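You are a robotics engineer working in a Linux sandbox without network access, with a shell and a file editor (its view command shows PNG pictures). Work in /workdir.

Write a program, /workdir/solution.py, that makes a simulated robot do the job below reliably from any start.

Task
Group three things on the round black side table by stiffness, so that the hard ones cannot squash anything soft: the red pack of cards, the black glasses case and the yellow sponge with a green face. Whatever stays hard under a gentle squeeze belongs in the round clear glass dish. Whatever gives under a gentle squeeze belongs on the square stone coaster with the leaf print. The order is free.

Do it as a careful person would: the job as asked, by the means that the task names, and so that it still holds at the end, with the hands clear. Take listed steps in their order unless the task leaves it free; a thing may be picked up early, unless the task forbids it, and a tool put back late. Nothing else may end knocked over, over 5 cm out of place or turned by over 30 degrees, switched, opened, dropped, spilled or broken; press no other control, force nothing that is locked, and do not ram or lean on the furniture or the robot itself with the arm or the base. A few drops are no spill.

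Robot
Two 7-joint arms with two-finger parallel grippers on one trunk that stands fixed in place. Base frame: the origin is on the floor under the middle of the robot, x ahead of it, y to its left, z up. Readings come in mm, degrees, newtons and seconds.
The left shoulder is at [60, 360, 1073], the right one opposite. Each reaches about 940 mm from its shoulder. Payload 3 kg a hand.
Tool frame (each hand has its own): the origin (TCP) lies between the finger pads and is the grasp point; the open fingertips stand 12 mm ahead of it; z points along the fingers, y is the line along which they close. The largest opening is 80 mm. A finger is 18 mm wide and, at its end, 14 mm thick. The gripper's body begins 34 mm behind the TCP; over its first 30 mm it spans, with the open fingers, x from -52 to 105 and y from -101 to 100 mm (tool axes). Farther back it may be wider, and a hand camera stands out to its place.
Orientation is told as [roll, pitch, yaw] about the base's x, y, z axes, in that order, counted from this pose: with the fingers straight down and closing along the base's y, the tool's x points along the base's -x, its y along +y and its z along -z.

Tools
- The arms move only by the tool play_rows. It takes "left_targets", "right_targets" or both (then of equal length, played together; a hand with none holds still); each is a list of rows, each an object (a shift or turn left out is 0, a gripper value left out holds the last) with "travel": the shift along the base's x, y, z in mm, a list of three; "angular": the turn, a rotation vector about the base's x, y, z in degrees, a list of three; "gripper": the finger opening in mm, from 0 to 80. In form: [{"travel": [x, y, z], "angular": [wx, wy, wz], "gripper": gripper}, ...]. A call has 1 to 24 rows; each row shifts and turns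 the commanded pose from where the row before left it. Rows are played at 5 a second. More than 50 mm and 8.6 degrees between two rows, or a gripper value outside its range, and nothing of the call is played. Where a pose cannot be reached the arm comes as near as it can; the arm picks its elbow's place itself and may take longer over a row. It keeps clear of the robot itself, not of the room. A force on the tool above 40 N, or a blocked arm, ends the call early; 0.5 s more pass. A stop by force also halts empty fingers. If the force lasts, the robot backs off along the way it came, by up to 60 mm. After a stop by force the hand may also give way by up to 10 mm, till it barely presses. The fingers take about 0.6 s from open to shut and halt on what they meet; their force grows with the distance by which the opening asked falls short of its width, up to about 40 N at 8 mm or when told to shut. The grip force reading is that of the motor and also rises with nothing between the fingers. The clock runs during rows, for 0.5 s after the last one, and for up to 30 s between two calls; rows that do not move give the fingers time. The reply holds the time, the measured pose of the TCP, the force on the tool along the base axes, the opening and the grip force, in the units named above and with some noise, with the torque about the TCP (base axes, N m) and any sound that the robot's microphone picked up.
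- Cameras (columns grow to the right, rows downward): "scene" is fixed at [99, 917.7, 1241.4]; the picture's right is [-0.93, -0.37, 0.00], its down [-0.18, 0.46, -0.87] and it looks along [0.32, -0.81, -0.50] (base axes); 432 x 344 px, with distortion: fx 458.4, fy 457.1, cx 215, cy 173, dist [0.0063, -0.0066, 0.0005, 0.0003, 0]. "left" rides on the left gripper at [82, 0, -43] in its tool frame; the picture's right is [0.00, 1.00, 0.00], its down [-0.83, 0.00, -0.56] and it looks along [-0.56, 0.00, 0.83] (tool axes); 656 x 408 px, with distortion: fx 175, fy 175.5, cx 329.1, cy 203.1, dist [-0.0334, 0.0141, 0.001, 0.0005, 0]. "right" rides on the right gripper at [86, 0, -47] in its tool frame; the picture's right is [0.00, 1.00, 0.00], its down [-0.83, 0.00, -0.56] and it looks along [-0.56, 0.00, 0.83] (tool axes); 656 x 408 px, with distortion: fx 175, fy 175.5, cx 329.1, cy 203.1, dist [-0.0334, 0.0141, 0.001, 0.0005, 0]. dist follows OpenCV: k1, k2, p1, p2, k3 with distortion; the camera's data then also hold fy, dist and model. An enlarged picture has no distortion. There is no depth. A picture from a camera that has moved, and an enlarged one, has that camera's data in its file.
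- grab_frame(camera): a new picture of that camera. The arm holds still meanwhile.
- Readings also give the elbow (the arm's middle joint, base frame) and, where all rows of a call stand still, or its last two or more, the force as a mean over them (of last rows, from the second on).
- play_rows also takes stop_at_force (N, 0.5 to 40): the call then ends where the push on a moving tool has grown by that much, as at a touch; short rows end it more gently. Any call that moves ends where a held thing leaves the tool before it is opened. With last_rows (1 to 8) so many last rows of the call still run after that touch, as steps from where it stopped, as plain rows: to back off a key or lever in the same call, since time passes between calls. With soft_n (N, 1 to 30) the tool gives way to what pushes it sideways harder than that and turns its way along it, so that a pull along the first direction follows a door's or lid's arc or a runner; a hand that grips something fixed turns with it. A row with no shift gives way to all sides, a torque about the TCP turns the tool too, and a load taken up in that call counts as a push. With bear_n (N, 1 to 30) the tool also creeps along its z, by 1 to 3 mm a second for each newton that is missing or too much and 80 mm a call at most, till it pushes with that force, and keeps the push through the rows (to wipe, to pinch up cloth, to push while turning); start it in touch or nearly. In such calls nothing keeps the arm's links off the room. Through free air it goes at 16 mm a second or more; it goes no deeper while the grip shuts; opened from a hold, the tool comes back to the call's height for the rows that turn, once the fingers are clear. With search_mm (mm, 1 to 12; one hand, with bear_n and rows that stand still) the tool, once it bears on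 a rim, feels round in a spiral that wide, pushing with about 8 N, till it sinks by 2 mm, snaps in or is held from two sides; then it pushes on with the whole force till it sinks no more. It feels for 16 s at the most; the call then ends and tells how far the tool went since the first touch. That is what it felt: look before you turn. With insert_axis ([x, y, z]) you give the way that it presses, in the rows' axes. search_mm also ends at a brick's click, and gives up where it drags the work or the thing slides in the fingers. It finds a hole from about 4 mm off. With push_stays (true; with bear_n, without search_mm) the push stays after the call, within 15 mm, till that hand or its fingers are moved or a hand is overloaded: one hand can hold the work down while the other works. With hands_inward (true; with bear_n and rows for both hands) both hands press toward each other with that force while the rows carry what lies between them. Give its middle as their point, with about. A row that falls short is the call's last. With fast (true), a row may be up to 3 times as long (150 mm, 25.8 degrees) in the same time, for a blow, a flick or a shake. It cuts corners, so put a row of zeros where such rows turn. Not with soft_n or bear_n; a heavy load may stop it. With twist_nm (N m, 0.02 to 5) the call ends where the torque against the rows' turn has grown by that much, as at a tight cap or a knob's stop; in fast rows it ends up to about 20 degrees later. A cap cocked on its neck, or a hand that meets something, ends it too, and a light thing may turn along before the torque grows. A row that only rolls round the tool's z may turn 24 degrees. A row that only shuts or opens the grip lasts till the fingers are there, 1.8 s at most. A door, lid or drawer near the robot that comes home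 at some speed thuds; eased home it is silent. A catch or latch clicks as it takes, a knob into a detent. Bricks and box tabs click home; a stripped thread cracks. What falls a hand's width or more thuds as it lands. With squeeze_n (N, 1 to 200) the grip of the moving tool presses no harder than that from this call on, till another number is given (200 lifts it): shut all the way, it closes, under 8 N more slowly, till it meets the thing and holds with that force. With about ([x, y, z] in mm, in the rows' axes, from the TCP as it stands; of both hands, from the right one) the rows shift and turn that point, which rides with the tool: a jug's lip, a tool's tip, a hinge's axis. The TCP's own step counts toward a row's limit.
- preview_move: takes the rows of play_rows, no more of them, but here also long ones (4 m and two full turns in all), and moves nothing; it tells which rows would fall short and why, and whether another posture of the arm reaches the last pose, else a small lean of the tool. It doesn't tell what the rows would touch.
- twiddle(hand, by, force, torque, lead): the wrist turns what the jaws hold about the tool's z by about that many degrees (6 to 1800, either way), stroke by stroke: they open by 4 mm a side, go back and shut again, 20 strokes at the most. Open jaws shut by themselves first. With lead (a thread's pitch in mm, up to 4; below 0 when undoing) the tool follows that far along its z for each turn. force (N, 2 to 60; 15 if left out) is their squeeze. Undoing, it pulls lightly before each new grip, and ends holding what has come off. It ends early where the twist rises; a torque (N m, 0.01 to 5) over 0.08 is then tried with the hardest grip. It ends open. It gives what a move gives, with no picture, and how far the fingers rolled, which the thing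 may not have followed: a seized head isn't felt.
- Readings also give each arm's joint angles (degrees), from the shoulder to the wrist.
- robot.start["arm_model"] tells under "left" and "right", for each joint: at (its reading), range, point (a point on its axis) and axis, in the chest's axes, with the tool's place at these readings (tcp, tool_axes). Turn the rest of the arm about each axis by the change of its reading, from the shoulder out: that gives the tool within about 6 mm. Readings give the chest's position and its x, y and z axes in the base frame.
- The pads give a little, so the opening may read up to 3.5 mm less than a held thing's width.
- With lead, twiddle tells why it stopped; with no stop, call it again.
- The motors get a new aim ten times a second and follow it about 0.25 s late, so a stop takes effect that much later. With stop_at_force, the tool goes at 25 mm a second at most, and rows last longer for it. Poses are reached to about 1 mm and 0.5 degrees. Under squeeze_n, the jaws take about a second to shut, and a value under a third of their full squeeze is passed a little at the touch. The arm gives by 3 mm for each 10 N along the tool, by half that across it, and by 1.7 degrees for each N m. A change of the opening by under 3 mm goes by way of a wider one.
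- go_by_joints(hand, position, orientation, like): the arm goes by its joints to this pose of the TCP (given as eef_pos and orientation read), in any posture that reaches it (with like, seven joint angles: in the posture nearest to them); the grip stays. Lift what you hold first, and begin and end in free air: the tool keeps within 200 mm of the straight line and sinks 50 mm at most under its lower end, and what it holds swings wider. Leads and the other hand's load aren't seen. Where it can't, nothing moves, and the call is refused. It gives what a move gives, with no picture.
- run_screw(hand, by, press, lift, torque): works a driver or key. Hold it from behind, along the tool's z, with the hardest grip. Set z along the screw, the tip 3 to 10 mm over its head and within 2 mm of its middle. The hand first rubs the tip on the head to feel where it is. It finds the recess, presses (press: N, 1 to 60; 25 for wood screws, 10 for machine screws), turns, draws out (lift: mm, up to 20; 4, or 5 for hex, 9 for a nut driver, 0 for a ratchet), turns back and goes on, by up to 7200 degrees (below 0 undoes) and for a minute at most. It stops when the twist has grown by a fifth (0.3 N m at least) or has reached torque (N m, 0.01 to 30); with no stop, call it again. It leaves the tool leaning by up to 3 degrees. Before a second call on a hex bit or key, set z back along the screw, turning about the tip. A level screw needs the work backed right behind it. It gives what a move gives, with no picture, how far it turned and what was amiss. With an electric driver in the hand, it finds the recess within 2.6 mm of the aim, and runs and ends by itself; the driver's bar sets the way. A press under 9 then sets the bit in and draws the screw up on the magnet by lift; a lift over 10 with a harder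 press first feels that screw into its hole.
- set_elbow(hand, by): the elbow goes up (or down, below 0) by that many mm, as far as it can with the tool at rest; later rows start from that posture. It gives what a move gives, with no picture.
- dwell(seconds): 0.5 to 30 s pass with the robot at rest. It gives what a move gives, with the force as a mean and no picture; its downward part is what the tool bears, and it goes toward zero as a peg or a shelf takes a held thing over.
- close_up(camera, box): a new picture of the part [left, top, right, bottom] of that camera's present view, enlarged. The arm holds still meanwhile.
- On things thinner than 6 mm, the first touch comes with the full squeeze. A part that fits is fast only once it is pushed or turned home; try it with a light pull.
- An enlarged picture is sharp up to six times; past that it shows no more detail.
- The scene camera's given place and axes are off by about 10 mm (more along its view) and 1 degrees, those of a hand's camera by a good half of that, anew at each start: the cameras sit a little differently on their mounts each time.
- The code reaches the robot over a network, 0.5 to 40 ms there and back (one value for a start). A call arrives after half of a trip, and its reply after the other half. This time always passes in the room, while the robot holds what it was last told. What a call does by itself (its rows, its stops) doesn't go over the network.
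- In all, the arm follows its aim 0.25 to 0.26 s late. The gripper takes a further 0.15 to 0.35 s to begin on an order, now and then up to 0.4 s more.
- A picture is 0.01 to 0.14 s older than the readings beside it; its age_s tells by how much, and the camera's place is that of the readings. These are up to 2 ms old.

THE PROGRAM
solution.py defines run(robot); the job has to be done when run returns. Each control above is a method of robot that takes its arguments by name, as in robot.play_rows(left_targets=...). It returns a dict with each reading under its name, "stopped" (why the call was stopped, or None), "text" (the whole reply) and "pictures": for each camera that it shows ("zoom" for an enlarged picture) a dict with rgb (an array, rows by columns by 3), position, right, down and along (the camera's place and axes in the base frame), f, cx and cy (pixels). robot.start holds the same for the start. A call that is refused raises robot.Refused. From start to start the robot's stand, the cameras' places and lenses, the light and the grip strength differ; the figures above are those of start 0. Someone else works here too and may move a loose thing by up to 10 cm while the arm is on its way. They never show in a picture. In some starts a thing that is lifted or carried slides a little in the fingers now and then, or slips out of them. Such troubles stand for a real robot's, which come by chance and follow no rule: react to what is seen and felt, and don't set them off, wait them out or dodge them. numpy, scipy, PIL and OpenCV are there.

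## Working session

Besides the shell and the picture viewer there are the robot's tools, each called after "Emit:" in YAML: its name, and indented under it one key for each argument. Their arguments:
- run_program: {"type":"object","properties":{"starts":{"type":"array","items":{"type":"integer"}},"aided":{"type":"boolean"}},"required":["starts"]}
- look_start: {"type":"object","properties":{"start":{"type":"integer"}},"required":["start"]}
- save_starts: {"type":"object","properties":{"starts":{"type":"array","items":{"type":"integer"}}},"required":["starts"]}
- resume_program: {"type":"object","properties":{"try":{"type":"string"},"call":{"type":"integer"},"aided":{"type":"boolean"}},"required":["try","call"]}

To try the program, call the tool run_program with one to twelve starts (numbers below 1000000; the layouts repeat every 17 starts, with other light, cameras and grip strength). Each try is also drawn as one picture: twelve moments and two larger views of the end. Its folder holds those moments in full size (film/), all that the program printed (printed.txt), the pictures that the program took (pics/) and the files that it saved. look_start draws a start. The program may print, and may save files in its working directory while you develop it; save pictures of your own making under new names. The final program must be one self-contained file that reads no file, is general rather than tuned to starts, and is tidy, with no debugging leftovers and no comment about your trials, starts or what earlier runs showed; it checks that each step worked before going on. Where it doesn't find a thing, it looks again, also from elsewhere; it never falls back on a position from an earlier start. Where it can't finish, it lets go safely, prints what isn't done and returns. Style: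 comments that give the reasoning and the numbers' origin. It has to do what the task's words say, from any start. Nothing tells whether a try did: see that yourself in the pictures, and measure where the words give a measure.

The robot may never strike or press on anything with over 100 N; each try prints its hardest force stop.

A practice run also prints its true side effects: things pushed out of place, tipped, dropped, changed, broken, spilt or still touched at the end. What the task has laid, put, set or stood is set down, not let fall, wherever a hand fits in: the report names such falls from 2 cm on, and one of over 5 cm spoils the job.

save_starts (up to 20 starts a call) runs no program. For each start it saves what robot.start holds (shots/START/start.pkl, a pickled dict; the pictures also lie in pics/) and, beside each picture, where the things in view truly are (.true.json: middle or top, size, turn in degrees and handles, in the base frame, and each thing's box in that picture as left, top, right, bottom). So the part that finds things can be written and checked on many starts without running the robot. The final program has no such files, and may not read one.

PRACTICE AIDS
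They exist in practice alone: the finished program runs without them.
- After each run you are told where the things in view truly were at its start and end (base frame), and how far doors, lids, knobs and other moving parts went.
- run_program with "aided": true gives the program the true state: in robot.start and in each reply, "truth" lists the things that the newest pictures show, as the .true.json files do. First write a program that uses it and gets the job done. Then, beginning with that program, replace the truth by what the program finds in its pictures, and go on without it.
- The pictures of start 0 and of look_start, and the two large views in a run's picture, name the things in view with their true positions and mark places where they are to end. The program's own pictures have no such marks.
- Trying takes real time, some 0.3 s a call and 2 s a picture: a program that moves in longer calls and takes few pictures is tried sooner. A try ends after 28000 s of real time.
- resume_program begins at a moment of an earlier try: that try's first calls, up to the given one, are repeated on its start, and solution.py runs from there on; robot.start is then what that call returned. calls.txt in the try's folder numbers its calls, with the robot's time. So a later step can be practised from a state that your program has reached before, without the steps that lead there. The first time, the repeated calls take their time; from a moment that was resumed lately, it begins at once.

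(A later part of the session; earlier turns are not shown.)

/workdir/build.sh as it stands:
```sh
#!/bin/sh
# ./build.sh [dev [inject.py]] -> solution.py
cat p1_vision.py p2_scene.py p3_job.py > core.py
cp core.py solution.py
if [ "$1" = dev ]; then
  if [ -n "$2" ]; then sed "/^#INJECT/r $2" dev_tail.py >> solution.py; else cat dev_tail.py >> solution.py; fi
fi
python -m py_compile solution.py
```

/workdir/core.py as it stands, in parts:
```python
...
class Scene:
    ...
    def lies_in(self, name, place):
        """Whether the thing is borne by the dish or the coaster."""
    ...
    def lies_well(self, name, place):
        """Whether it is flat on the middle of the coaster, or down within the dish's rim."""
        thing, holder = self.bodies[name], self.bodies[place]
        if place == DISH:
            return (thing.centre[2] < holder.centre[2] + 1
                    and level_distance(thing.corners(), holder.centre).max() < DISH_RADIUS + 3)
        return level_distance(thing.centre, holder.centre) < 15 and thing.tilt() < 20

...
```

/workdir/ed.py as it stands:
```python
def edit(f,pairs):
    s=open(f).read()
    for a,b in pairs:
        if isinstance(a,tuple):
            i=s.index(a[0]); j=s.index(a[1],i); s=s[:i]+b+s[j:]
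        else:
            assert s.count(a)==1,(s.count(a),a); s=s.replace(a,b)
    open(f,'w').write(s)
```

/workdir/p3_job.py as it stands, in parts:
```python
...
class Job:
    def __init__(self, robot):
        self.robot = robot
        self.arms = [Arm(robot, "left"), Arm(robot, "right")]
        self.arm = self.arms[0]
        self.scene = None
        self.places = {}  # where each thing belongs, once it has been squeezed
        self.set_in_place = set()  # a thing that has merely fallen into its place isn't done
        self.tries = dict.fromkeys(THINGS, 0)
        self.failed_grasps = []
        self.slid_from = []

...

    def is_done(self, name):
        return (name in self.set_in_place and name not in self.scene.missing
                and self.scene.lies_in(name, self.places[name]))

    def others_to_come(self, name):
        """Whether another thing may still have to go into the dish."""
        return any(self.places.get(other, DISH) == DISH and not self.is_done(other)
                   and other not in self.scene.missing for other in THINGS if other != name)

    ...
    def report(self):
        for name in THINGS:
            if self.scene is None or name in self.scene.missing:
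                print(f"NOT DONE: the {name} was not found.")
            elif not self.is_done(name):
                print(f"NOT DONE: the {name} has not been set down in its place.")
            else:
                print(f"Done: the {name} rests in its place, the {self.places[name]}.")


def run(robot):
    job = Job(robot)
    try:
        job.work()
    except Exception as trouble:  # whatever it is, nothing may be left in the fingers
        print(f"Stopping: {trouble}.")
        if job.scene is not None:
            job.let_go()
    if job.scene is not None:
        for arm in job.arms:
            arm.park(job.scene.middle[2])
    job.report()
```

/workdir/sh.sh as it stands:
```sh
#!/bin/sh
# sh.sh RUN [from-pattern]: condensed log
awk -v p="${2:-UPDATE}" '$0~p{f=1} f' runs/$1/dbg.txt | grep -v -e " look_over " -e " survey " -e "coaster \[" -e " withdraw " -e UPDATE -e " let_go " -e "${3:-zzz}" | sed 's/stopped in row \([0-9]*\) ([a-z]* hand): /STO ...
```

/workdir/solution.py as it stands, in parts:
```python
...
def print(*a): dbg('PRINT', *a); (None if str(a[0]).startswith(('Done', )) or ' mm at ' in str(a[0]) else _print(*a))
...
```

Emit:
run_program:
  starts: [53,57,59,60,62,63,64,65,66,67,68,69]
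  aided: true

```text
start 53: the program ran to its end; ended at 275 s after 134 calls; force stops 0; side effects: none; picture: runs/026_start53/film.png
truly, at the start (base frame, mm): sponge middle [544.0, 94.0, 557.0]; stone coaster middle [535.0, -76.0, 540.0], turned -163.0 degrees; pack of cards middle [654.0, -95.0, 544.0], turned -45.0 degrees; glass dish middle [544.0, 94.0, 557.0], turned -160.0 degrees; glasses case middle [718.0, 32.0, 555.0], turned -105.0 degrees
truly, at the end (base frame, mm): sponge middle [535.0, -77.0, 561.0]; stone coaster middle [535.0, -76.0, 540.0], turned -163.0 degrees; pack of cards middle [571.0, 80.0, 556.0], turned -29.0 degrees; glass dish middle [543.0, 96.0, 557.0], turned -160.0 degrees; glasses case middle [518.0, 109.0, 571.0], turned -120.0 degrees
The glasses case needs another try: test drop.

start 57: the program ran to its end; ended at 458 s after 226 calls; force stops 0; side effects: none; picture: runs/026_start57/film.png
truly, at the start (base frame, mm): sponge middle [473.0, 94.0, 557.0]; stone coaster middle [465.0, -76.0, 540.0], turned -163.0 degrees; pack of cards middle [583.0, -95.0, 544.0], turned -45.0 degrees; glass dish middle [473.0, 94.0, 557.0], turned -160.0 degrees; glasses case middle [647.0, 32.0, 555.0], turned -105.0 degrees
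truly, at the end (base frame, mm): sponge middle [463.0, -77.0, 561.0]; stone coaster middle [465.0, -76.0, 540.0], turned -163.0 degrees; pack of cards middle [500.0, 106.0, 557.0], turned 2.0 degrees; glass dish middle [464.0, 107.0, 557.0], turned -160.0 degrees; glasses case middle [437.0, 109.0, 570.0], turned -90.0 degrees
The pack of cards needs another try: test drop.
The pack of cards needs another try: the fingers closed to 0 mm, not 66.
The pack of cards lies too tight to grip: sliding it clear.
The pack of cards needs another try: test drop.
The pack of cards needs another try: test drop.

start 59: the program ran to its end; ended at 340 s after 169 calls; force stops 0; side effects: none; picture: runs/026_start59/film.png
truly, at the start (base frame, mm): sponge middle [544.0, 94.0, 557.0]; stone coaster middle [535.0, -76.0, 540.0], turned -163.0 degrees; pack of cards middle [654.0, -95.0, 544.0], turned -45.0 degrees; glass dish middle [544.0, 94.0, 557.0], turned -160.0 degrees; glasses case middle [718.0, 32.0, 555.0], turned -105.0 degrees
truly, at the end (base frame, mm): sponge middle [535.0, -76.0, 561.0]; stone coaster middle [535.0, -76.0, 540.0], turned -163.0 degrees; pack of cards middle [573.0, 72.0, 556.0], turned -41.0 degrees; glass dish middle [546.0, 93.0, 557.0], turned -160.0 degrees; glasses case middle [532.0, 106.0, 572.0], turned -131.0 degrees
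The pack of cards needs another try: test drop.
The glasses case needs another try: test drop.

start 60: the program ran to its end; ended at 224 s after 105 calls; force stops 0; side effects: none; picture: runs/026_start60/film.png
truly, at the start (base frame, mm): sponge middle [508.0, 129.0, 557.0]; stone coaster middle [500.0, -40.0, 540.0], turned -163.0 degrees; pack of cards middle [619.0, -60.0, 544.0], turned -45.0 degrees; glass dish middle [508.0, 129.0, 557.0], turned -160.0 degrees; glasses case middle [682.0, 67.0, 555.0], turned -105.0 degrees
truly, at the end (base frame, mm): sponge middle [502.0, -41.0, 561.0]; stone coaster middle [500.0, -40.0, 540.0], turned -163.0 degrees; pack of cards middle [537.0, 108.0, 558.0], turned -41.0 degrees; glass dish middle [507.0, 130.0, 557.0], turned -160.0 degrees; glasses case middle [489.0, 147.0, 568.0], turned -131.0 degrees

start 62: the program ran to its end; ended at 431 s after 227 calls; force stops 0; side effects: none; picture: runs/026_start62/film.png
truly, at the start (base frame, mm): sponge middle [508.0, 129.0, 557.0]; stone coaster middle [500.0, -40.0, 540.0], turned -163.0 degrees; pack of cards middle [619.0, -60.0, 544.0], turned -45.0 degrees; glass dish middle [508.0, 129.0, 557.0], turned -160.0 degrees; glasses case middle [682.0, 67.0, 555.0], turned -105.0 degrees
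truly, at the end (base frame, mm): sponge middle [499.0, -39.0, 561.0]; stone coaster middle [500.0, -40.0, 540.0], turned -163.0 degrees; pack of cards middle [482.0, 149.0, 559.0], turned -39.0 degrees; glass dish middle [512.0, 126.0, 557.0], turned -160.0 degrees; glasses case middle [528.0, 113.0, 568.0], turned -130.0 degrees
The pack of cards needs another try: test drop.
The pack of cards needs another try: test drop.
The pack of cards needs another try: test drop.
The pack of cards needs another try: it isn't where it was seen.
The glasses case needs another try: it isn't where it was seen.

start 63: the program ran to its end; ended at 422 s after 220 calls; force stops 0; side effects: none; picture: runs/026_start63/film.png
truly, at the start (base frame, mm): sponge middle [544.0, 94.0, 557.0]; stone coaster middle [535.0, -76.0, 540.0], turned -163.0 degrees; pack of cards middle [654.0, -95.0, 544.0], turned -45.0 degrees; glass dish middle [544.0, 94.0, 557.0], turned -160.0 degrees; glasses case middle [718.0, 32.0, 555.0], turned -105.0 degrees
truly, at the end (base frame, mm): sponge middle [536.0, -75.0, 561.0]; stone coaster middle [535.0, -76.0, 540.0], turned -163.0 degrees; pack of cards middle [512.0, 87.0, 556.0], turned 9.0 degrees; glass dish middle [543.0, 93.0, 557.0], turned -160.0 degrees; glasses case middle [572.0, 103.0, 571.0], turned -77.0 degrees
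The pack of cards needs another try: test drop.
The pack of cards needs another try: it isn't where it was seen.
The pack of cards needs another try: the fingers met something on the way down.
The glasses case needs another try: test drop.
The glasses case needs another try: test drop.

start 64: the program ran to its end; ended at 382 s after 195 calls; force stops 0; side effects: none; picture: runs/026_start64/film.png
truly, at the start (base frame, mm): sponge middle [508.0, 129.0, 557.0]; stone coaster middle [500.0, -40.0, 540.0], turned -163.0 degrees; pack of cards middle [619.0, -60.0, 544.0], turned -45.0 degrees; glass dish middle [508.0, 129.0, 557.0], turned -160.0 degrees; glasses case middle [682.0, 67.0, 555.0], turned -105.0 degrees
truly, at the end (base frame, mm): sponge middle [498.0, -41.0, 561.0]; stone coaster middle [500.0, -40.0, 540.0], turned -163.0 degrees; pack of cards middle [486.0, 164.0, 561.0], turned -59.0 degrees; glass dish middle [508.0, 129.0, 557.0], turned -160.0 degrees; glasses case middle [518.0, 112.0, 568.0], turned -149.0 degrees
The sponge needs another try: the way is blocked, or the stone coaster has moved.
The pack of cards needs another try: test drop.
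The glasses case needs another try: test drop.

start 65: the program ran to its end; ended at 324 s after 166 calls; force stops 0; side effects: none; picture: runs/026_start65/film.png
truly, at the start (base frame, mm): sponge middle [544.0, 94.0, 557.0]; stone coaster middle [535.0, -76.0, 540.0], turned -163.0 degrees; pack of cards middle [654.0, -95.0, 544.0], turned -45.0 degrees; glass dish middle [544.0, 94.0, 557.0], turned -160.0 degrees; glasses case middle [718.0, 32.0, 555.0], turned -105.0 degrees
truly, at the end (base frame, mm): sponge middle [534.0, -75.0, 561.0]; stone coaster middle [535.0, -76.0, 540.0], turned -163.0 degrees; pack of cards middle [566.0, 66.0, 557.0], turned -48.0 degrees; glass dish middle [544.0, 93.0, 557.0], turned -160.0 degrees; glasses case middle [526.0, 116.0, 570.0], turned -139.0 degrees
The pack of cards needs another try: test drop.
The pack of cards needs another try: test drop.

start 66: the program ran to its end; ended at 485 s after 241 calls; force stops 0; side effects: none; picture: runs/026_start66/film.png
truly, at the start (base frame, mm): sponge middle [544.0, 94.0, 557.0]; stone coaster middle [535.0, -76.0, 540.0], turned -163.0 degrees; pack of cards middle [654.0, -95.0, 544.0], turned -45.0 degrees; glass dish middle [544.0, 94.0, 557.0], turned -160.0 degrees; glasses case middle [718.0, 32.0, 555.0], turned -105.0 degrees
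truly, at the end (base frame, mm): sponge middle [534.0, -75.0, 561.0]; stone coaster middle [535.0, -76.0, 540.0], turned -163.0 degrees; pack of cards middle [570.0, 71.0, 556.0], turned -43.0 degrees; glass dish middle [545.0, 93.0, 557.0], turned -161.0 degrees; glasses case middle [521.0, 114.0, 568.0], turned -133.0 degrees
The glasses case needs another try: test drop.
The glasses case needs another try: the grip wedges.
The glasses case needs another try: the fingers met something on the way down.
The glasses case needs another try: the grip didn't hold.
The glasses case needs another try: the grip didn't hold.

start 67: the program ran to its end; ended at 498 s after 231 calls; force stops 0; side effects: none; picture: runs/026_start67/film.png
truly, at the start (base frame, mm): sponge middle [544.0, 94.0, 557.0]; stone coaster middle [535.0, -76.0, 540.0], turned -163.0 degrees; pack of cards middle [654.0, -95.0, 544.0], turned -45.0 degrees; glass dish middle [544.0, 94.0, 557.0], turned -160.0 degrees; glasses case middle [718.0, 32.0, 555.0], turned -105.0 degrees
truly, at the end (base frame, mm): sponge middle [533.0, -75.0, 561.0]; stone coaster middle [535.0, -76.0, 540.0], turned -163.0 degrees; pack of cards middle [598.0, 61.0, 569.0], turned 150.0 degrees; glass dish middle [544.0, 94.0, 557.0], turned -160.0 degrees; glasses case middle [536.0, 99.0, 563.0], turned -120.0 degrees
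The pack of cards needs another try: test drop.
The glasses case needs another try: the grip wedges.
The glasses case lies too tight to grip: sliding it clear.
The glasses case needs another try: test drop.
The glasses case needs another try: the fingers closed to 0 mm, not 72.

start 68: the program ran to its end; ended at 513 s after 288 calls; force stops 0; side effects: pack of cards was let fall 4 cm into its place; picture: runs/026_start68/film.png
truly, at the start (base frame, mm): sponge middle [473.0, 94.0, 557.0]; stone coaster middle [465.0, -76.0, 540.0], turned -163.0 degrees; pack of cards middle [583.0, -95.0, 544.0], turned -45.0 degrees; glass dish middle [473.0, 94.0, 557.0], turned -160.0 degrees; glasses case middle [647.0, 32.0, 555.0], turned -105.0 degrees; lattice cushion middle [959.0, 140.0, 617.0]
truly, at the end (base frame, mm): sponge middle [463.0, -75.0, 561.0]; stone coaster middle [465.0, -76.0, 540.0], turned -163.0 degrees; pack of cards middle [467.0, 85.0, 550.0], turned -38.0 degrees; glass dish middle [473.0, 94.0, 557.0], turned -160.0 degrees; glasses case middle [506.0, 89.0, 580.0], turned -100.0 degrees
The pack of cards needs another try: it slipped out of the fingers.
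The pack of cards needs another try: test drop.
The pack of cards needs another try: it slipped out of the fingers.
The pack of cards needs another try: test drop.
The pack of cards needs another try: test drop.
The pack of cards needs another try: it slipped out of the fingers.
The pack of cards needs another try: no arm can get at it.
The pack of cards needs another try: no arm can get at it.
The pack of cards needs another try: no arm can get at it.
The pack of cards needs another try: no arm can get at it.
NOT DONE: the pack of cards has not been set down in its place.

start 69: the program ran to its end; ended at 215 s after 105 calls; force stops 0; side effects: none; picture: runs/026_start69/film.png
truly, at the start (base frame, mm): sponge middle [508.0, 129.0, 557.0]; stone coaster middle [500.0, -40.0, 540.0], turned -163.0 degrees; pack of cards middle [619.0, -60.0, 544.0], turned -45.0 degrees; glass dish middle [508.0, 129.0, 557.0], turned -160.0 degrees; glasses case middle [682.0, 67.0, 555.0], turned -105.0 degrees
truly, at the end (base frame, mm): sponge middle [501.0, -41.0, 561.0]; stone coaster middle [500.0, -40.0, 540.0], turned -163.0 degrees; pack of cards middle [481.0, 151.0, 556.0], turned -40.0 degrees; glass dish middle [508.0, 130.0, 557.0], turned -160.0 degrees; glasses case middle [529.0, 116.0, 570.0], turned -130.0 degrees
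```

```bash
cd /workdir && ./sh.sh 026_start67 "INJECT" "glass dish \[" | grep -v -e "sponge \[" -e CARRY | head -120
```

```text
INJECT drop at 0.27
 64 transport cards r [609.6 -29.4 619.1] [ 5. 1. 50.] gap 79.7 F [0.7, 0.5, 0.3] 
 65 transport cards r [610.5 -27.7 648.6] [ 5. 1. 50.] gap 79.7 F [-0.1, -0.6, 0.4] 
 66 transport cards r [610.4 -28.7 648.5] [ 5. 1. 50.] gap 0.0 F [0.0, -0.4, -0.1] 25 
PRINT The cards needs another try: test drop.
 cards [634.3 -47.9 568.7] yaw 57 tilt 2 sup 0.95 ERR [-0.7 -0.9 0.7] true yaw 139.0 tilt 90
 case [716.9 31. 556.6] yaw 74 tilt 0 sup 0.83 ERR [-1.1 -1. 1.6] true yaw -105.0 tilt 1
 81 approach cards l [561.2 360. 852.4] [ 0. -25. -90.] gap 79.5 F [-0.5, 0.1, -0.8] 
 82 approach cards r [634.5 -50. 702. ] [ 3. -0. 57.] gap 79.8 F [0.0, 0.6, 0.1] 
 83 approach cards r [635.8 -51. 631.7] [ 2. -0. 57.] gap 79.8 F [-0.4, -0.1, -0.2] 
 85 approach cards r [634.4 -48.5 632.1] [ 2. -0. 57.] gap 79.8 F [0.0, 0.5, -0.7] 
 86 approach cards r [634.3 -48.6 632.2] [ 2. -1. 57.] gap 44.0 F [-0.6, 0.6, -0.3] 
 87 approach cards r [632. -45.4 576.5] [ 2. -1. 57.] gap 44.0 F [-0.8, -0.2, 0.6] 
GRASP [633.2 -46.4 576. ] True cards [632.9 -46.2 568.7] yaw 57 tilt 2 sup 0.93 ERR [-2.1 0.8 0.7] true yaw 139.0 tilt 90
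 88 squeeze cards r [632.4 -45.7 576.8] [ 3. -1. 57.] gap 19.0 F [-0.5, -0.8, 1.2] 2 
 89 squeeze cards r [632.4 -45.7 576.8] [ 3. -1. 57.] gap 19.0 F [0.0, -0.8, -0.2] 5 
 90 squeeze cards r [632.4 -45.7 576.8] [ 3. -1. 57.] gap 18.8 F [0.7, 1.2, 0.3] 8 
 91 squeeze cards r [632.4 -45.7 576.8] [ 3. -1. 57.] gap 18.7 F [0.1, -0.4, 0.8] 25 
 92 transport cards r [632.9 -46.3 588.7] [ 3. -1. 57.] gap 18.7 F [0.2, -0.6, -1.1] 
 93 transport cards r [632.7 -46.5 639.7] [ 2. -1. 57.] gap 18.7 F [-0.1, 1.1, -1.1] 
 94 transport cards r [597. 30.7 641. ] [ 6. -0. 59.] gap 18.7 F [-0.4, 0.7, -0.2] 
MOVED False 0.1
 96 has_moved glass dish r [576.6 74.9 604.9] [ 8. -0. 60.] gap 18.7 F [0.3, -0.5, -0.6] 
 97 set_down r [577.1 75.2 583.5] [ 8. -0. 60.] gap 18.7 F [0.0, -0.5, -0.1] STOP the force on the tool changed by as much as was asked
TOUCH early -0.7 planned [576.7 74.2 584.2]
 cards [571.3 77.5 574.5] yaw 60 tilt 1 sup 0.90 ERR [-0.7 -0.5 0.5] true yaw -123.0 tilt 90
 case [717.1 31.2 556.6] yaw 75 tilt 0 sup 0.88 ERR [-0.9 -0.8 1.6] true yaw -105.0 tilt 1
INJECT shift case [ 9.8 -8.1 0. ]
 111 approach case l [559.1 361.1 852.3] [ 0. -25. -90.] gap 79.5 F [0.1, -0.3, 0.1] 
 112 approach case r [700.4 -17.7 705.5] [ 0. -20. 66.] gap 79.8 F [0.2, 0.3, 0.3] 
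 113 approach case r [703.3 -17.9 637.5] [ 0. -20. 66.] gap 79.8 F [-1.3, 0.4, -0.2] 
 115 approach case r [701.3 -16.3 637.8] [ 0. -20. 66.] gap 79.8 F [0.1, 0.2, -0.6] 
 116 approach case r [710.9 7.1 561.8] [ 0. -20. 66.] gap 79.8 F [-0.5, -1.1, 1.2] 
GRASP [711.6 8.7 561.3] True case [726. 26.2 556.6] yaw 67 tilt 0 sup 0.50 ERR [11. -7.8 -1.4] true yaw -102.0 tilt 24
 117 squeeze case r [710.8 6.9 562.1] [ -0. -20. 66.] gap 68.9 F [-1.0, -0.4, 0.5] 2 
 118 squeeze case r [711. 6.7 562.6] [ 0. -20. 66.] gap 66.2 F [-0.4, 0.4, 3.1] 5 
 119 squeeze case r [711.1 6.6 562.5] [ 0. -20. 66.] gap 65.6 F [0.2, -0.7, 2.5] 8 
 120 squeeze case r [711.3 6.3 564. ] [ -0. -20. 67.] gap 62.5 F [0.2, -2.2, 5.9] 11 
PRINT The case needs another try: the grip wedges.
 cards [571.4 77.4 574.5] yaw 60 tilt 1 sup 0.89 ERR [-0.6 -0.6 0.5] true yaw -123.0 tilt 90
 case [730.4 36.5 555.5] yaw 68 tilt 4 sup 0.98 ERR [-0.6 -0.5 0.5] true yaw -112.0 tilt 0
PRINT The case lies too tight to grip: sliding it clear.
 134 slide_clear case l [730.5 36.6 709.6] [ -0. -10. -22.] gap 79.5 F [0.0, -0.3, 1.0] 
 135 slide_clear case l [730.3 36.5 709.4] [ -0. -10. -22.] gap 31.8 F [1.1, -0.2, 0.9] 
 136 slide_clear case l [729.8 36.7 637.5] [ -0. -10. -22.] gap 31.9 F [-0.3, 0.8, 0.5] 
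 137 slide_clear case l [730.7 36.2 587.8] [ -0. -10. -22.] gap 31.8 F [0.4, 0.4, -0.3] STOP the force on the tool changed by as much a
 138 slide_clear case l [710.6 21.9 585.5] [ -0. -10. -22.] gap 35.2 F [1.0, 0.0, 5.5] 
 139 slide_clear case l [710.9 22.6 665.8] [ -0. -10. -22.] gap 29.6 F [0.7, -0.2, 0.6] 
 140 slide_clear case l [710.2 23.1 665.9] [ -0. -10. -22.] gap 79.6 F [0.4, -0.1, -0.3] 
 cards [571.3 77.4 574.5] yaw 60 tilt 1 sup 0.89 ERR [-0.7 -0.6 0.5] true yaw -123.0 tilt 90
 case [719.4 19.3 553.2] yaw 68 tilt 11 sup 0.93 ERR [ 1.4 -0.7 -1.8] true yaw -112.0 tilt 15
 147 approach case l [560.1 358. 851.3] [ 0. -25. -90.] gap 79.6 F [-0.4, -0.5, 0.1] 
 148 approach case r [700.1 -29.2 705.7] [ 5. -20. 69.] gap 80.0 F [0.1, 0.3, -0.6] 
 149 approach case r [700.6 -29.1 638.2] [ 4. -20. 69.] gap 80.0 F [0.2, -0.2, 0.3] 
 151 approach case r [700.6 -26.4 637.8] [ 5. -20. 70.] gap 80.0 F [-0.2, -0.2, -0.8] 
 152 approach case r [703.6 4.5 557.9] [ 4. -20. 70.] gap 80.0 F [-0.5, -0.6, 0.4] 
GRASP [703.5 4.6 556.5] True case [717.3 22.2 553.2] yaw 69 tilt 11 sup 0.74 ERR [ 0.3 2.2 -1.8] true yaw -112.0 tilt 15
 153 squeeze case r [703.6 4.5 557.8] [ 4. -20. 70.] gap 71.7 F [0.5, 0.2, -0.3] 2 
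 154 squeeze case r [703.7 4.5 557.8] [ 4. -20. 70.] gap 71.3 F [0.5, -0.5, 0.2] 5 
 155 squeeze case r [703.7 4.6 557.8] [ 4. -20. 70.] gap 70.7 F [0.1, -0.2, 0.2] 8 
PRINT The case stays hard: 72 mm at 2 N, 71 mm at 8 N.
 156 squeeze case r [703.8 4.6 557.8] [ 4. -20. 70.] gap 69.0 F [0.3, -0.5, 0.0] 25 
 157 transport case r [702.4 4.9 569.3] [ 4. -20. 70.] gap 69.0 F [-0.8, 0.8, -0.3] 
 158 transport case r [703.4 3.9 649.7] [ 4. -20. 70.] gap 69.0 F [0.2, 0.3, -0.3] 
 159 transport case r [557.8 79.3 650.4] [ 4. -19. 47.] gap 69.0 F [0.2, -0.3, -1.4] 
INJECT drop at 0.69
 160 transport case r [557.8 79.3 650.4] [ 4. -19. 47.] gap 80.0 F [0.2, -0.3, 0.6] 
 161 transport case r [557.2 79.8 679.5] [ 4. -19. 47.] gap 80.0 F [-0.5, 0.2, 0.6] 
 162 transport case r [557.2 79.8 679.6] [ 4. -19. 47.] gap 0.0 F [1.0, -0.2, -0.3] 25 
PRINT The case needs another try: test drop.
 cards [567. 89.2 527.6] yaw 57 tilt 13 sup 0.46 ERR [ -5. 11.2 -46.4] true yaw -42.0 tilt 90
 case [585.3 94.4 612.4] yaw 42 tilt 5 sup 0.65 ERR [ 11.3 3.4 -14.6] true yaw -137.0 tilt 15
 cards [567. 89.2 527.6] yaw 57 tilt 13 sup 0.46 ERR [ -5. 11.2 -46.4] true yaw -42.0 tilt 90
 case [578.1 91. 626.5] yaw -138 tilt 27 sup 0.80 ERR [ 4.1 -0. -0.5] true yaw -137.0 tilt 15
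 183 approach case l [591.1 113.1 759.2] [ -9. -7. -72.] gap 79.6 F [-0.5, -0.1, -0.2] 
 184 approach case l [589.2 84.4 753.9] [ -7. -3. -138.] gap 79.6 F [-0.3, -0.7, 0.1] 
 185 approach case l [587.4 83.9 682.4] [ -6. -3. -138.] gap 79.6 F [0.6, -1.1, 0.8] 
 187 approach case l [584.1 82.1 682.8] [ -6. -4. -136.] gap 79.6 F [-0.8, -0.5, -0.7] 
 188 approach case l [578.7 84. 626.2] [ -6. -4. -136.] gap 79.8 F [0.1, 0.6, 0.5] 
GRASP [578. 83.9 626.8] True case [573.6 88.4 626.5] yaw -136 tilt 27 sup 0.85 ERR [-0.4 -2.6 -2.5] true yaw -135.0 tilt 28
 189 squeeze case l [579.2 83.9 625.8] [ -6. -4. -136.] gap 0.1 F [-0.5, 0.6, -0.4] 2 
PRINT The case needs another try: the fingers closed to 0 mm, not 72.
 cards [598.7 60.5 569.1] yaw 60 tilt 39 sup 0.83 ERR [-0.3 -0.5 0.1] true yaw 150.0 tilt 141
 case [551.7 91.4 566.2] yaw -120 tilt 19 sup 0.92 ERR [-0.3 0.4 1.2] true yaw -120.0 tilt 30
 204 approach case l [541.4 93.5 704.8] [ 12. -2. -108.] gap 80.0 F [-0.3, 0.5, 0.5] 
 205 approach case l [531. 102.4 698.4] [ 14. 1. -120.] gap 80.0 F [0.1, -0.4, 0.6] 
 206 approach case l [532. 101.8 626.9] [ 14. 1. -120.] gap 80.0 F [0.1, 0.5, 0.8] 
 208 approach case l [532.5 98.9 626.7] [ 14. 1. -120.] gap 80.0 F [-0.2, 1.0, -0.3] 
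 209 approach case l [543.9 93. 574.4] [ 14. 1. -121.] gap 80.0 F [-0.4, 0.0, 0.1] 
GRASP [544.1 92.9 575.3] False case [551.7 88.6 566.2] yaw -121 tilt 19 sup 0.88 ERR [-0.3 -2.4 1.2] true yaw -120.0 tilt 30
 210 squeeze case l [543.4 93.4 575.1] [ 14. 1. -121.] gap 62.3 F [-0.7, 0.8, 0.7] 2 
 211 squeeze case l [543.5 93.4 574.9] [ 14. 1. -121.] gap 62.0 F [0.2, 0.4, 2.5] 5 
 212 squeeze case l [543.4 93.4 575. ] [ 14. 1. -121.] gap 61.5 F [0.9, -1.3, 0.1] 8 
 213 squeeze case l [543.6 93.4 575.1] [ 14. 1. -121.] gap 59.7 F [-0.5, 0.6, 2.6] 25 
 214 transport case l [544.2 94. 587.5] [ 14. 1. -121.] gap 59.7 F [-1.1, -1.0, -0.5] 
 215 transport case l [544.5 93.3 599.6] [ 14. 1. -121.] gap 59.7 F [0.1, 0.3, -0.3] 
 216 transport case l [544.1 92.8 599.6] [ 14. 1. -121.] gap 59.7 F [-0.8, 0.2, -0.2] 
 217 transport case l [535. 98.1 598.7] [ -0. -0. -120.] gap 59.3 F [0.0, -0.4, -0.4] 
 218 set_down l [534.4 98.3 575.9] [ -0. -0. -120.] gap 59.3 F [0.9, -0.1, -0.9] STOP the force on the tool changed by as much as was a
TOUCH early 0.2 planned [534.4 98.5 575.7]
 cards [598.5 60.4 569.1] yaw 60 tilt 39 sup 0.82 ERR [ 0.5 -0.6 0.1] true yaw 150.0 tilt 141
 case [536.6 100.8 562.1] yaw -120 tilt 4 sup 0.95 ERR [ 0.6 1.8 -0.9] true yaw -120.0 tilt 8
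PRINT Done: the sponge rests in its place, the stone coaster.
PRINT Done: the cards rests in its place, the glass dish.
PRINT Done: the case rests in its place, the glass dish.
```

View /workdir/runs/026_start67/film.png

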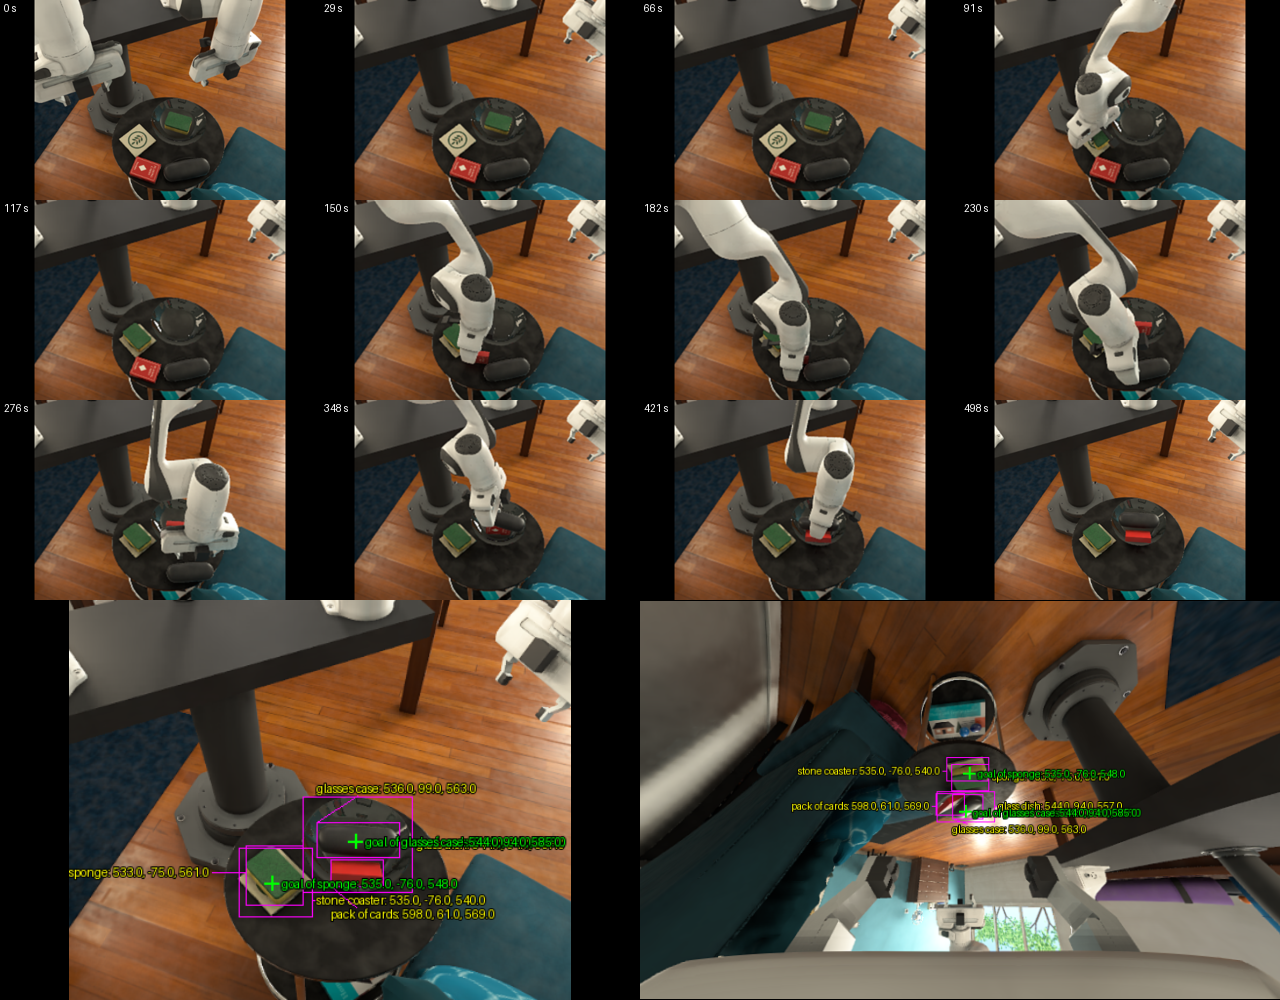

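```bash
cd /workdir && ./sh.sh 026_start66 "INJECT" "glass dish \[" | grep -v -e "sponge \[" -e CARRY -e "cards \[" | head -75; echo; ./sh.sh 026_start57 "INJECT" "case \[" | grep -v -e "sponge \[" -e CARRY | head -42
```

```text
INJECT drop at 0.92
 95 transport case l [519.1 114.8 596.7] [ -0. 0. -130.] gap 80.0 F [-0.6, 0.0, -0.6] 
 96 transport case l [519.3 115.8 625.7] [ 0. 0. -130.] gap 80.0 F [0.0, 0.2, 0.8] 
 97 transport case l [519.3 115.9 625.7] [ -0. 0. -130.] gap 0.1 F [0.1, 0.0, -1.3] 25 
PRINT The case needs another try: test drop.
 case [521.4 116.1 572.3] yaw -133 tilt 40 sup 0.95 ERR [ 3.4 -0.9 2.3] true yaw -134.0 tilt 30
 112 approach case l [528.1 112.6 709.3] [ 10. -6. -114.] gap 80.0 F [0.0, -0.6, 0.3] 
 113 approach case l [512. 127.4 702.2] [ 14. -1. -134.] gap 80.0 F [0.9, -0.2, 0.1] 
 114 approach case l [511.5 128.3 631.6] [ 15. -1. -134.] gap 80.0 F [1.1, 0.7, 0.2] 
 116 approach case l [512.2 127.2 631.4] [ 15. -1. -133.] gap 80.0 F [1.2, -0.4, 0.8] 
 117 approach case l [512.1 127.3 631.3] [ 15. -1. -133.] gap 65.7 F [0.3, -0.4, -0.5] 
 118 approach case l [522.1 115.5 577.5] [ 15. -1. -133.] gap 65.7 F [0.0, 0.0, 0.3] 
GRASP [521.5 117.1 579.1] True case [522.7 115.8 572.3] yaw -133 tilt 40 sup 0.85 ERR [ 4.7 -1.2 2.3] true yaw -134.0 tilt 28
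 119 squeeze case l [521.8 115.6 578.3] [ 15. -1. -133.] gap 53.8 F [-0.4, 1.0, 3.0] 2 
 120 squeeze case l [521.8 115.6 579.1] [ 14. -1. -133.] gap 51.8 F [0.5, 0.0, 3.5] 5 
 121 squeeze case l [521.9 115.6 579.1] [ 15. -1. -133.] gap 51.5 F [-1.2, 0.5, 5.0] 8 
 122 squeeze case l [522.2 115.2 580.2] [ 15. -1. -133.] gap 49.0 F [-1.3, 1.5, 8.4] 11 
PRINT The case needs another try: the grip wedges.
 case [525.2 113.3 567.5] yaw 48 tilt 23 sup 0.93 ERR [1.2 1.3 0.5] true yaw -132.0 tilt 18
 137 approach case l [535.4 115.7 697.9] [ 0. 0. -118.] gap 80.0 F [0.6, 0.7, 0.7] 
 138 approach case l [524.5 125.7 691.3] [ 2. 1. -132.] gap 80.0 F [0.2, -0.7, 0.2] 
 139 approach case l [525.9 126.7 622.6] [ 2. 1. -132.] gap 80.0 F [-0.4, -0.6, -0.1] 
 141 approach case l [526.3 125.8 621.1] [ 2. 1. -131.] gap 80.0 F [-0.8, -0.4, -0.7] 
 142 approach case l [527.8 126.1 579.5] [ 2. 1. -131.] gap 80.0 F [0.0, -0.6, 1.2] STOP the force on the tool changed by as much as wa
PRINT The case needs another try: the fingers met something on the way down.
 case [525.3 113.5 567.5] yaw 48 tilt 23 sup 0.96 ERR [1.3 1.5 0.5] true yaw -132.0 tilt 18
 155 approach case l [527.9 110. 693.5] [ -3. 1. -124.] gap 80.0 F [0.3, -0.4, 0.6] 
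 156 approach case l [522.4 115.5 691.2] [ -3. 1. -132.] gap 80.0 F [-0.1, -0.9, -0.3] 
 157 approach case l [520.6 115.9 622.7] [ -3. 1. -132.] gap 80.0 F [-0.5, 0.2, -0.3] 
 159 approach case l [516. 107.9 623.9] [ -3. 1. -131.] gap 80.0 F [-0.3, 0.4, 0.4] 
 161 approach case l [517.3 106.8 623.9] [ -3. 1. -131.] gap 80.0 F [-0.3, -0.6, -0.2] 
 162 approach case l [515.2 107.6 579.1] [ -2. 1. -131.] gap 80.0 F [-0.6, 0.2, -0.5] 
GRASP [515.8 108.9 578.6] False case [526.9 112.8 567.5] yaw 49 tilt 23 sup 0.87 ERR [2.9 0.8 0.5] true yaw -132.0 tilt 18
 163 squeeze case l [515.1 107.4 579.2] [ -2. 1. -131.] gap 67.9 F [-0.5, -0.1, 0.9] 2 
 164 squeeze case l [515.1 107.6 579.6] [ -2. 1. -131.] gap 66.3 F [1.4, -1.1, 2.6] 5 
 165 squeeze case l [515.3 107.5 579.6] [ -3. 1. -131.] gap 66.1 F [0.3, -1.5, 3.5] 8 
 166 squeeze case l [515.2 107.6 579.6] [ -3. 1. -131.] gap 65.7 F [0.1, -1.0, 2.7] 11 
 167 squeeze case l [515.1 107.4 580.7] [ -2. 1. -131.] gap 63.2 F [0.1, -0.2, 5.1] 25 
 168 transport case l [515.7 107.4 590.3] [ -2. 1. -131.] gap 44.9 F [-0.3, -2.1, 8.3] STOP the held thing left the tool; the commanded
PRINT The case needs another try: the grip didn't hold.
 case [522.7 116.9 570.4] yaw 48 tilt 29 sup 0.92 ERR [0.7 0.9 0.4] true yaw -132.0 tilt 33
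 183 approach case l [525.4 113.6 695.8] [ -9. -0. -132.] gap 79.3 F [0.5, -0.6, -0.3] 
 184 approach case l [523.1 115.7 627.3] [ -10. -1. -132.] gap 79.3 F [-0.4, -0.7, 0.3] 
 186 approach case l [516.5 110.8 625.5] [ -5. 9. -134.] gap 79.3 F [0.2, -0.1, 0.7] 
 188 approach case l [517.1 111.8 627.2] [ -5. 9. -135.] gap 79.3 F [-0.1, 0.1, 0.1] 
 189 approach case l [516.8 119.6 582.1] [ -5. 9. -135.] gap 79.3 F [-0.1, -0.5, 0.5] 
GRASP [518.7 119. 581.7] False case [523.7 116.5 570.4] yaw 48 tilt 29 sup 0.94 ERR [1.7 0.5 0.4] true yaw -132.0 tilt 33
 190 squeeze case l [516.9 119.2 582.1] [ -4. 9. -135.] gap 57.0 F [0.7, -0.7, 0.4] 2 
 191 squeeze case l [517. 119.1 582.2] [ -4. 9. -135.] gap 56.6 F [0.4, 0.5, 0.8] 5 
 192 squeeze case l [517. 119.1 582.1] [ -4. 9. -135.] gap 55.8 F [-1.0, -0.8, 0.2] 8 
 193 squeeze case l [516.8 119. 582.1] [ -4. 9. -135.] gap 54.2 F [0.5, -0.6, 0.3] 25 
 194 transport case l [519.4 119.1 595.1] [ -4. 9. -135.] gap 42.3 F [-1.1, 0.3, 1.8] STOP the held thing left the tool; the commanded 
PRINT The case needs another try: the grip didn't hold.
 case [521.6 120.5 572.5] yaw 45 tilt 42 sup 0.97 ERR [0.6 0.5 0.5] true yaw -136.0 tilt 45
 209 approach case l [539.9 115.1 715.8] [ 13. -9. -105.] gap 80.0 F [-0.3, 0.9, -0.5] 
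 210 approach case l [516.8 141.4 704. ] [ 22. 0. -135.] gap 80.0 F [0.5, -0.1, 0.7] 
 211 approach case l [516.3 140.4 635.8] [ 22. 0. -135.] gap 80.0 F [-1.0, 1.3, -0.1] 
 213 approach case l [521.4 137.6 635.2] [ 18. 0. -135.] gap 80.0 F [0.2, -0.6, 0.4] 
 215 approach case l [521.9 136.8 635.3] [ 18. 0. -136.] gap 80.0 F [0.1, -0.6, 0.3] 
 216 approach case l [521.8 136.8 635.3] [ 18. 0. -136.] gap 65.9 F [0.1, -0.2, 0.8] 
 217 approach case l [536.7 124.5 579.1] [ 18. 0. -136.] gap 65.9 F [0.6, 0.4, 0.3] 
GRASP [534. 124.2 579.7] True case [522.6 121.6 572.5] yaw 44 tilt 42 sup 1.00 ERR [0.6 3.6 1.5] true yaw -135.0 tilt 45
 218 squeeze case l [536.2 124.8 579. ] [ 18. 0. -136.] gap 40.4 F [-0.2, 0.6, 0.7] 2 
 219 squeeze case l [536.2 124.8 579. ] [ 18. 0. -136.] gap 40.4 F [0.3, -0.7, -0.6] 5 
 220 squeeze case l [536.3 124.7 579.1] [ 18. 0. -136.] gap 39.8 F [-0.4, 0.0, 0.1] 8 
 221 squeeze case l [536.5 124.4 579.1] [ 17. 0. -136.] gap 38.8 F [-0.2, 0.5, -0.6] 25 
 222 transport case l [534.5 124. 592.1] [ 17. 0. -136.] gap 38.8 F [0.0, -0.5, -1.4] 
 223 transport case l [535.6 124.3 614.5] [ 17. 0. -136.] gap 38.8 F [0.6, 0.2, -1.1] 
 224 transport case l [535.5 124.2 614.4] [ 17. 0. -136.] gap 38.8 F [0.1, -0.1, -0.8] 
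 225 transport case l [541.6 109.9 607.7] [ 4. 0. -130.] gap 38.8 F [0.4, 0.4, -0.8] 
 226 set_down l [542. 110.1 596. ] [ 4. -0. -130.] gap 38.5 F [-1.2, 1.1, -0.3] STOP the force on the tool changed by as much as was as
 227 set_down l [541.8 110.3 595.7] [ 4. -0. -130.] gap 38.5 F [-0.5, 1.4, 0.7] STOP the force on the tool changed by as much as was as
TOUCH early 14.3 planned [542.4 110.7 581.4]
 case [522.1 115.1 568.3] yaw 47 tilt 25 sup 0.93 ERR [1.1 1.1 0.3] true yaw -133.0 tilt 21
PRINT Done: the sponge rests in its place, the stone coaster.

INJECT drop at 0.39
 64 transport cards r [550.6 -25. 620.2] [-7. -1. 52.] gap 79.8 F [0.4, -0.2, -0.5] 
 65 transport cards r [549.4 -25. 650.3] [-7. -1. 52.] gap 79.8 F [0.1, 0.0, -1.0] 
 66 transport cards r [549.4 -25. 650.4] [-7. -1. 52.] gap 0.0 F [0.2, 0.2, -0.4] 25 
PRINT The cards needs another try: test drop.
 cards [552.9 -23.4 562.2] yaw 52 tilt 32 sup 0.82 ERR [-0.1 0.6 0.2] true yaw -38.0 tilt 35
 glass dish [472.4 93.6 581.8] yaw 2 tilt 0 sup 0.84 ERR [-0.6 -0.4 2.8] true yaw -160.0 tilt 0
 81 approach cards l [561.2 360.9 851.5] [ -0. -25. -90.] gap 79.9 F [0.2, -0.2, -0.6] 
 82 approach cards r [557.5 -54.1 688.6] [27. -0. 52.] gap 79.8 F [0.7, 0.3, -0.3] 
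 83 approach cards r [559.8 -55.5 616.7] [27. -0. 52.] gap 79.8 F [0.2, 0.6, -0.2] 
 85 approach cards r [561. -53.5 618. ] [27. -0. 52.] gap 79.8 F [-0.1, -0.3, 0.8] 
 86 approach cards r [543.8 -38.2 572. ] [27. -1. 51.] gap 79.8 F [-0.2, -0.6, -1.1] 
GRASP [542.7 -39.1 572.7] True cards [554.3 -22.7 562.2] yaw 52 tilt 32 sup 0.89 ERR [1.3 1.3 0.2] true yaw -38.0 tilt 35
 87 squeeze cards r [543.9 -38.6 572.4] [27. -1. 51.] gap 0.0 F [-0.5, -0.7, 0.0] 2 
PRINT The cards needs another try: the fingers closed to 0 mm, not 66.
 cards [533.3 2.2 550.5] yaw 38 tilt 15 sup 0.79 ERR [0.3 1.2 0.5] true yaw -52.0 tilt 7
 glass dish [463.8 106.8 581.8] yaw -4 tilt 0 sup 0.85 ERR [-0.2 -0.2 2.8] true yaw -160.0 tilt 0
PRINT The cards lies too tight to grip: sliding it clear.
 102 slide_clear cards l [561.2 359.6 853.4] [ -0. -25. -90.] gap 79.9 F [-0.7, 0.0, 0.3] 
 103 slide_clear cards r [531.9 0.9 682.6] [ 7. 0. 128.] gap 80.1 F [0.3, -0.1, 0.1] 
 104 slide_clear cards r [532.7 1.1 682.8] [ 7. 0. 128.] gap 31.0 F [0.3, 0.5, 0.1] 
 105 slide_clear cards r [534.6 1.4 612.3] [ 8. 0. 128.] gap 31.0 F [0.6, -0.3, 1.5] 
 106 slide_clear cards r [534.9 2.5 571.9] [ 8. 0. 128.] gap 31.0 F [0.1, 0.3, 1.0] STOP the force on the tool changed by as much as wa
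 107 slide_clear cards r [562.6 -44.6 569.7] [ 7. -0. 108.] gap 30.9 F [-0.8, 1.2, 5.2] 
 108 slide_clear cards r [561.9 -45.6 638.5] [ 8. -0. 108.] gap 31.1 F [-0.4, -1.0, -0.8] 
 109 slide_clear cards r [561.8 -45.5 638.5] [ 8. -0. 108.] gap 79.7 F [0.2, -0.4, 0.2] 
 cards [560.7 -41.3 547. ] yaw 18 tilt 0 sup 0.82 ERR [-0.3 0.7 3. ] true yaw -73.0 tilt 0
 glass dish [463.4 107. 581.8] yaw -5 tilt 0 sup 0.83 ERR [-0.6 0. 2.8] true yaw -160.0 tilt 0
 117 approach cards l [560.6 360.6 854.2] [ -0. -25. -90.] gap 79.9 F [-0.4, -0.6, 0.8] 
 118 approach cards r [561.6 -42. 682.4] [-0. -0. 18.] gap 79.7 F [0.9, -0.9, 0.0] 
 119 approach cards r [560.3 -40. 612.1] [ 0. 0. 18.] gap 79.7 F [-0.5, -0.3, 0.3] 
 121 approach cards r [560.8 -41.6 611. ] [ 0. 0. 17.] gap 79.7 F [0.4, 0.3, 0.2] 
 122 approach cards r [558.2 -41.4 552.3] [-0. -0. 18.] gap 79.7 F [-0.4, -0.5, 0.7] 
GRASP [561.1 -41. 553. ] True cards [561.1 -41. 547. ] yaw 18 tilt 0 sup 0.91 ERR [0.1 1. 3. ] true yaw -73.0 tilt 0
 123 squeeze cards r [558.2 -41.4 552.3] [-0. -0. 18.] gap 66.1 F [-0.2, -0.4, 0.3] 2 
 124 squeeze cards r [558.2 -41.4 552.3] [-0. -0. 18.] gap 66.1 F [0.0, -0.4, 0.3] 5 
 125 squeeze cards r [558.2 -41.4 552.3] [-0. -0. 18.] gap 66.0 F [0.0, 0.3, 0.3] 8 
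 126 squeeze cards r [558.2 -41.4 552.3] [-0. -0. 18.] gap 65.8 F [0.3, -0.8, 0.1] 25 
 127 transport cards r [560.5 -41.8 564.3] [-0. -0. 18.] gap 65.8 F [-0.2, -0.9, -1.6] 
 128 transport cards r [560.7 -40.1 620.4] [-0. -0. 18.] gap 65.8 F [-0.2, -0.3, -0.6] 
 129 transport cards r [506.5 48.9 620. ] [ 8. 0. 19.] gap 65.8 F [-0.3, -0.4, -0.8] 
INJECT drop at 0.45
```

```bash
cd /workdir && cat > e4.py <<'E'
from ed import edit
edit('p3_job.py',[
('''        self.set_in_place = set()  # a thing that has merely fallen into its place isn't done
''','''        self.set_in_place = set()
'''),
(('    def is_done(self','    def others_to_come'),
'''    def is_done(self, name):
        """A thing that has slipped into its place counts only if it has come to lie well."""
        scene, place = self.scene, self.places.get(name)
        return (place is not None and name not in scene.missing and scene.lies_in(name, place)
                and (name in self.set_in_place or scene.lies_well(name, place)))

'''),
(('            if self.scene is None or name in self.scene.missing:','\n\ndef run(robot)'),
'''            if self.scene is None or name in self.scene.missing:
                print(f"NOT DONE: the {name} is not in sight; it may be hidden or off the table.")
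            elif not self.is_done(name):
                print(f"NOT DONE: the {name} does not rest in its place.")
            else:
                how = "was set down" if name in self.set_in_place else "slipped, but lies well"
                print(f"Done: the {name} {how} in its place, the {self.places[name]}.")
'''),
])
E
python e4.py && ./build.sh && awk 'length>100' core.py; sed -n '/^def run/,$p' solution.py; head -12 solution.py
```

```text
def run(robot):
    job = Job(robot)
    try:
        job.work()
    except Exception as trouble:  # whatever it is, nothing may be left in the fingers
        print(f"Stopping: {trouble}.")
        if job.scene is not None:
            job.let_go()
    if job.scene is not None:
        for arm in job.arms:
            arm.park(job.scene.middle[2])
    job.report()
import itertools
from dataclasses import dataclass, replace

import cv2
import numpy as np
from scipy.linalg import block_diag
from scipy.ndimage import gaussian_filter1d
from scipy.sparse import coo_matrix
from scipy.sparse.csgraph import connected_components
from scipy.spatial import ConvexHull
from scipy.spatial.transform import Rotation
```

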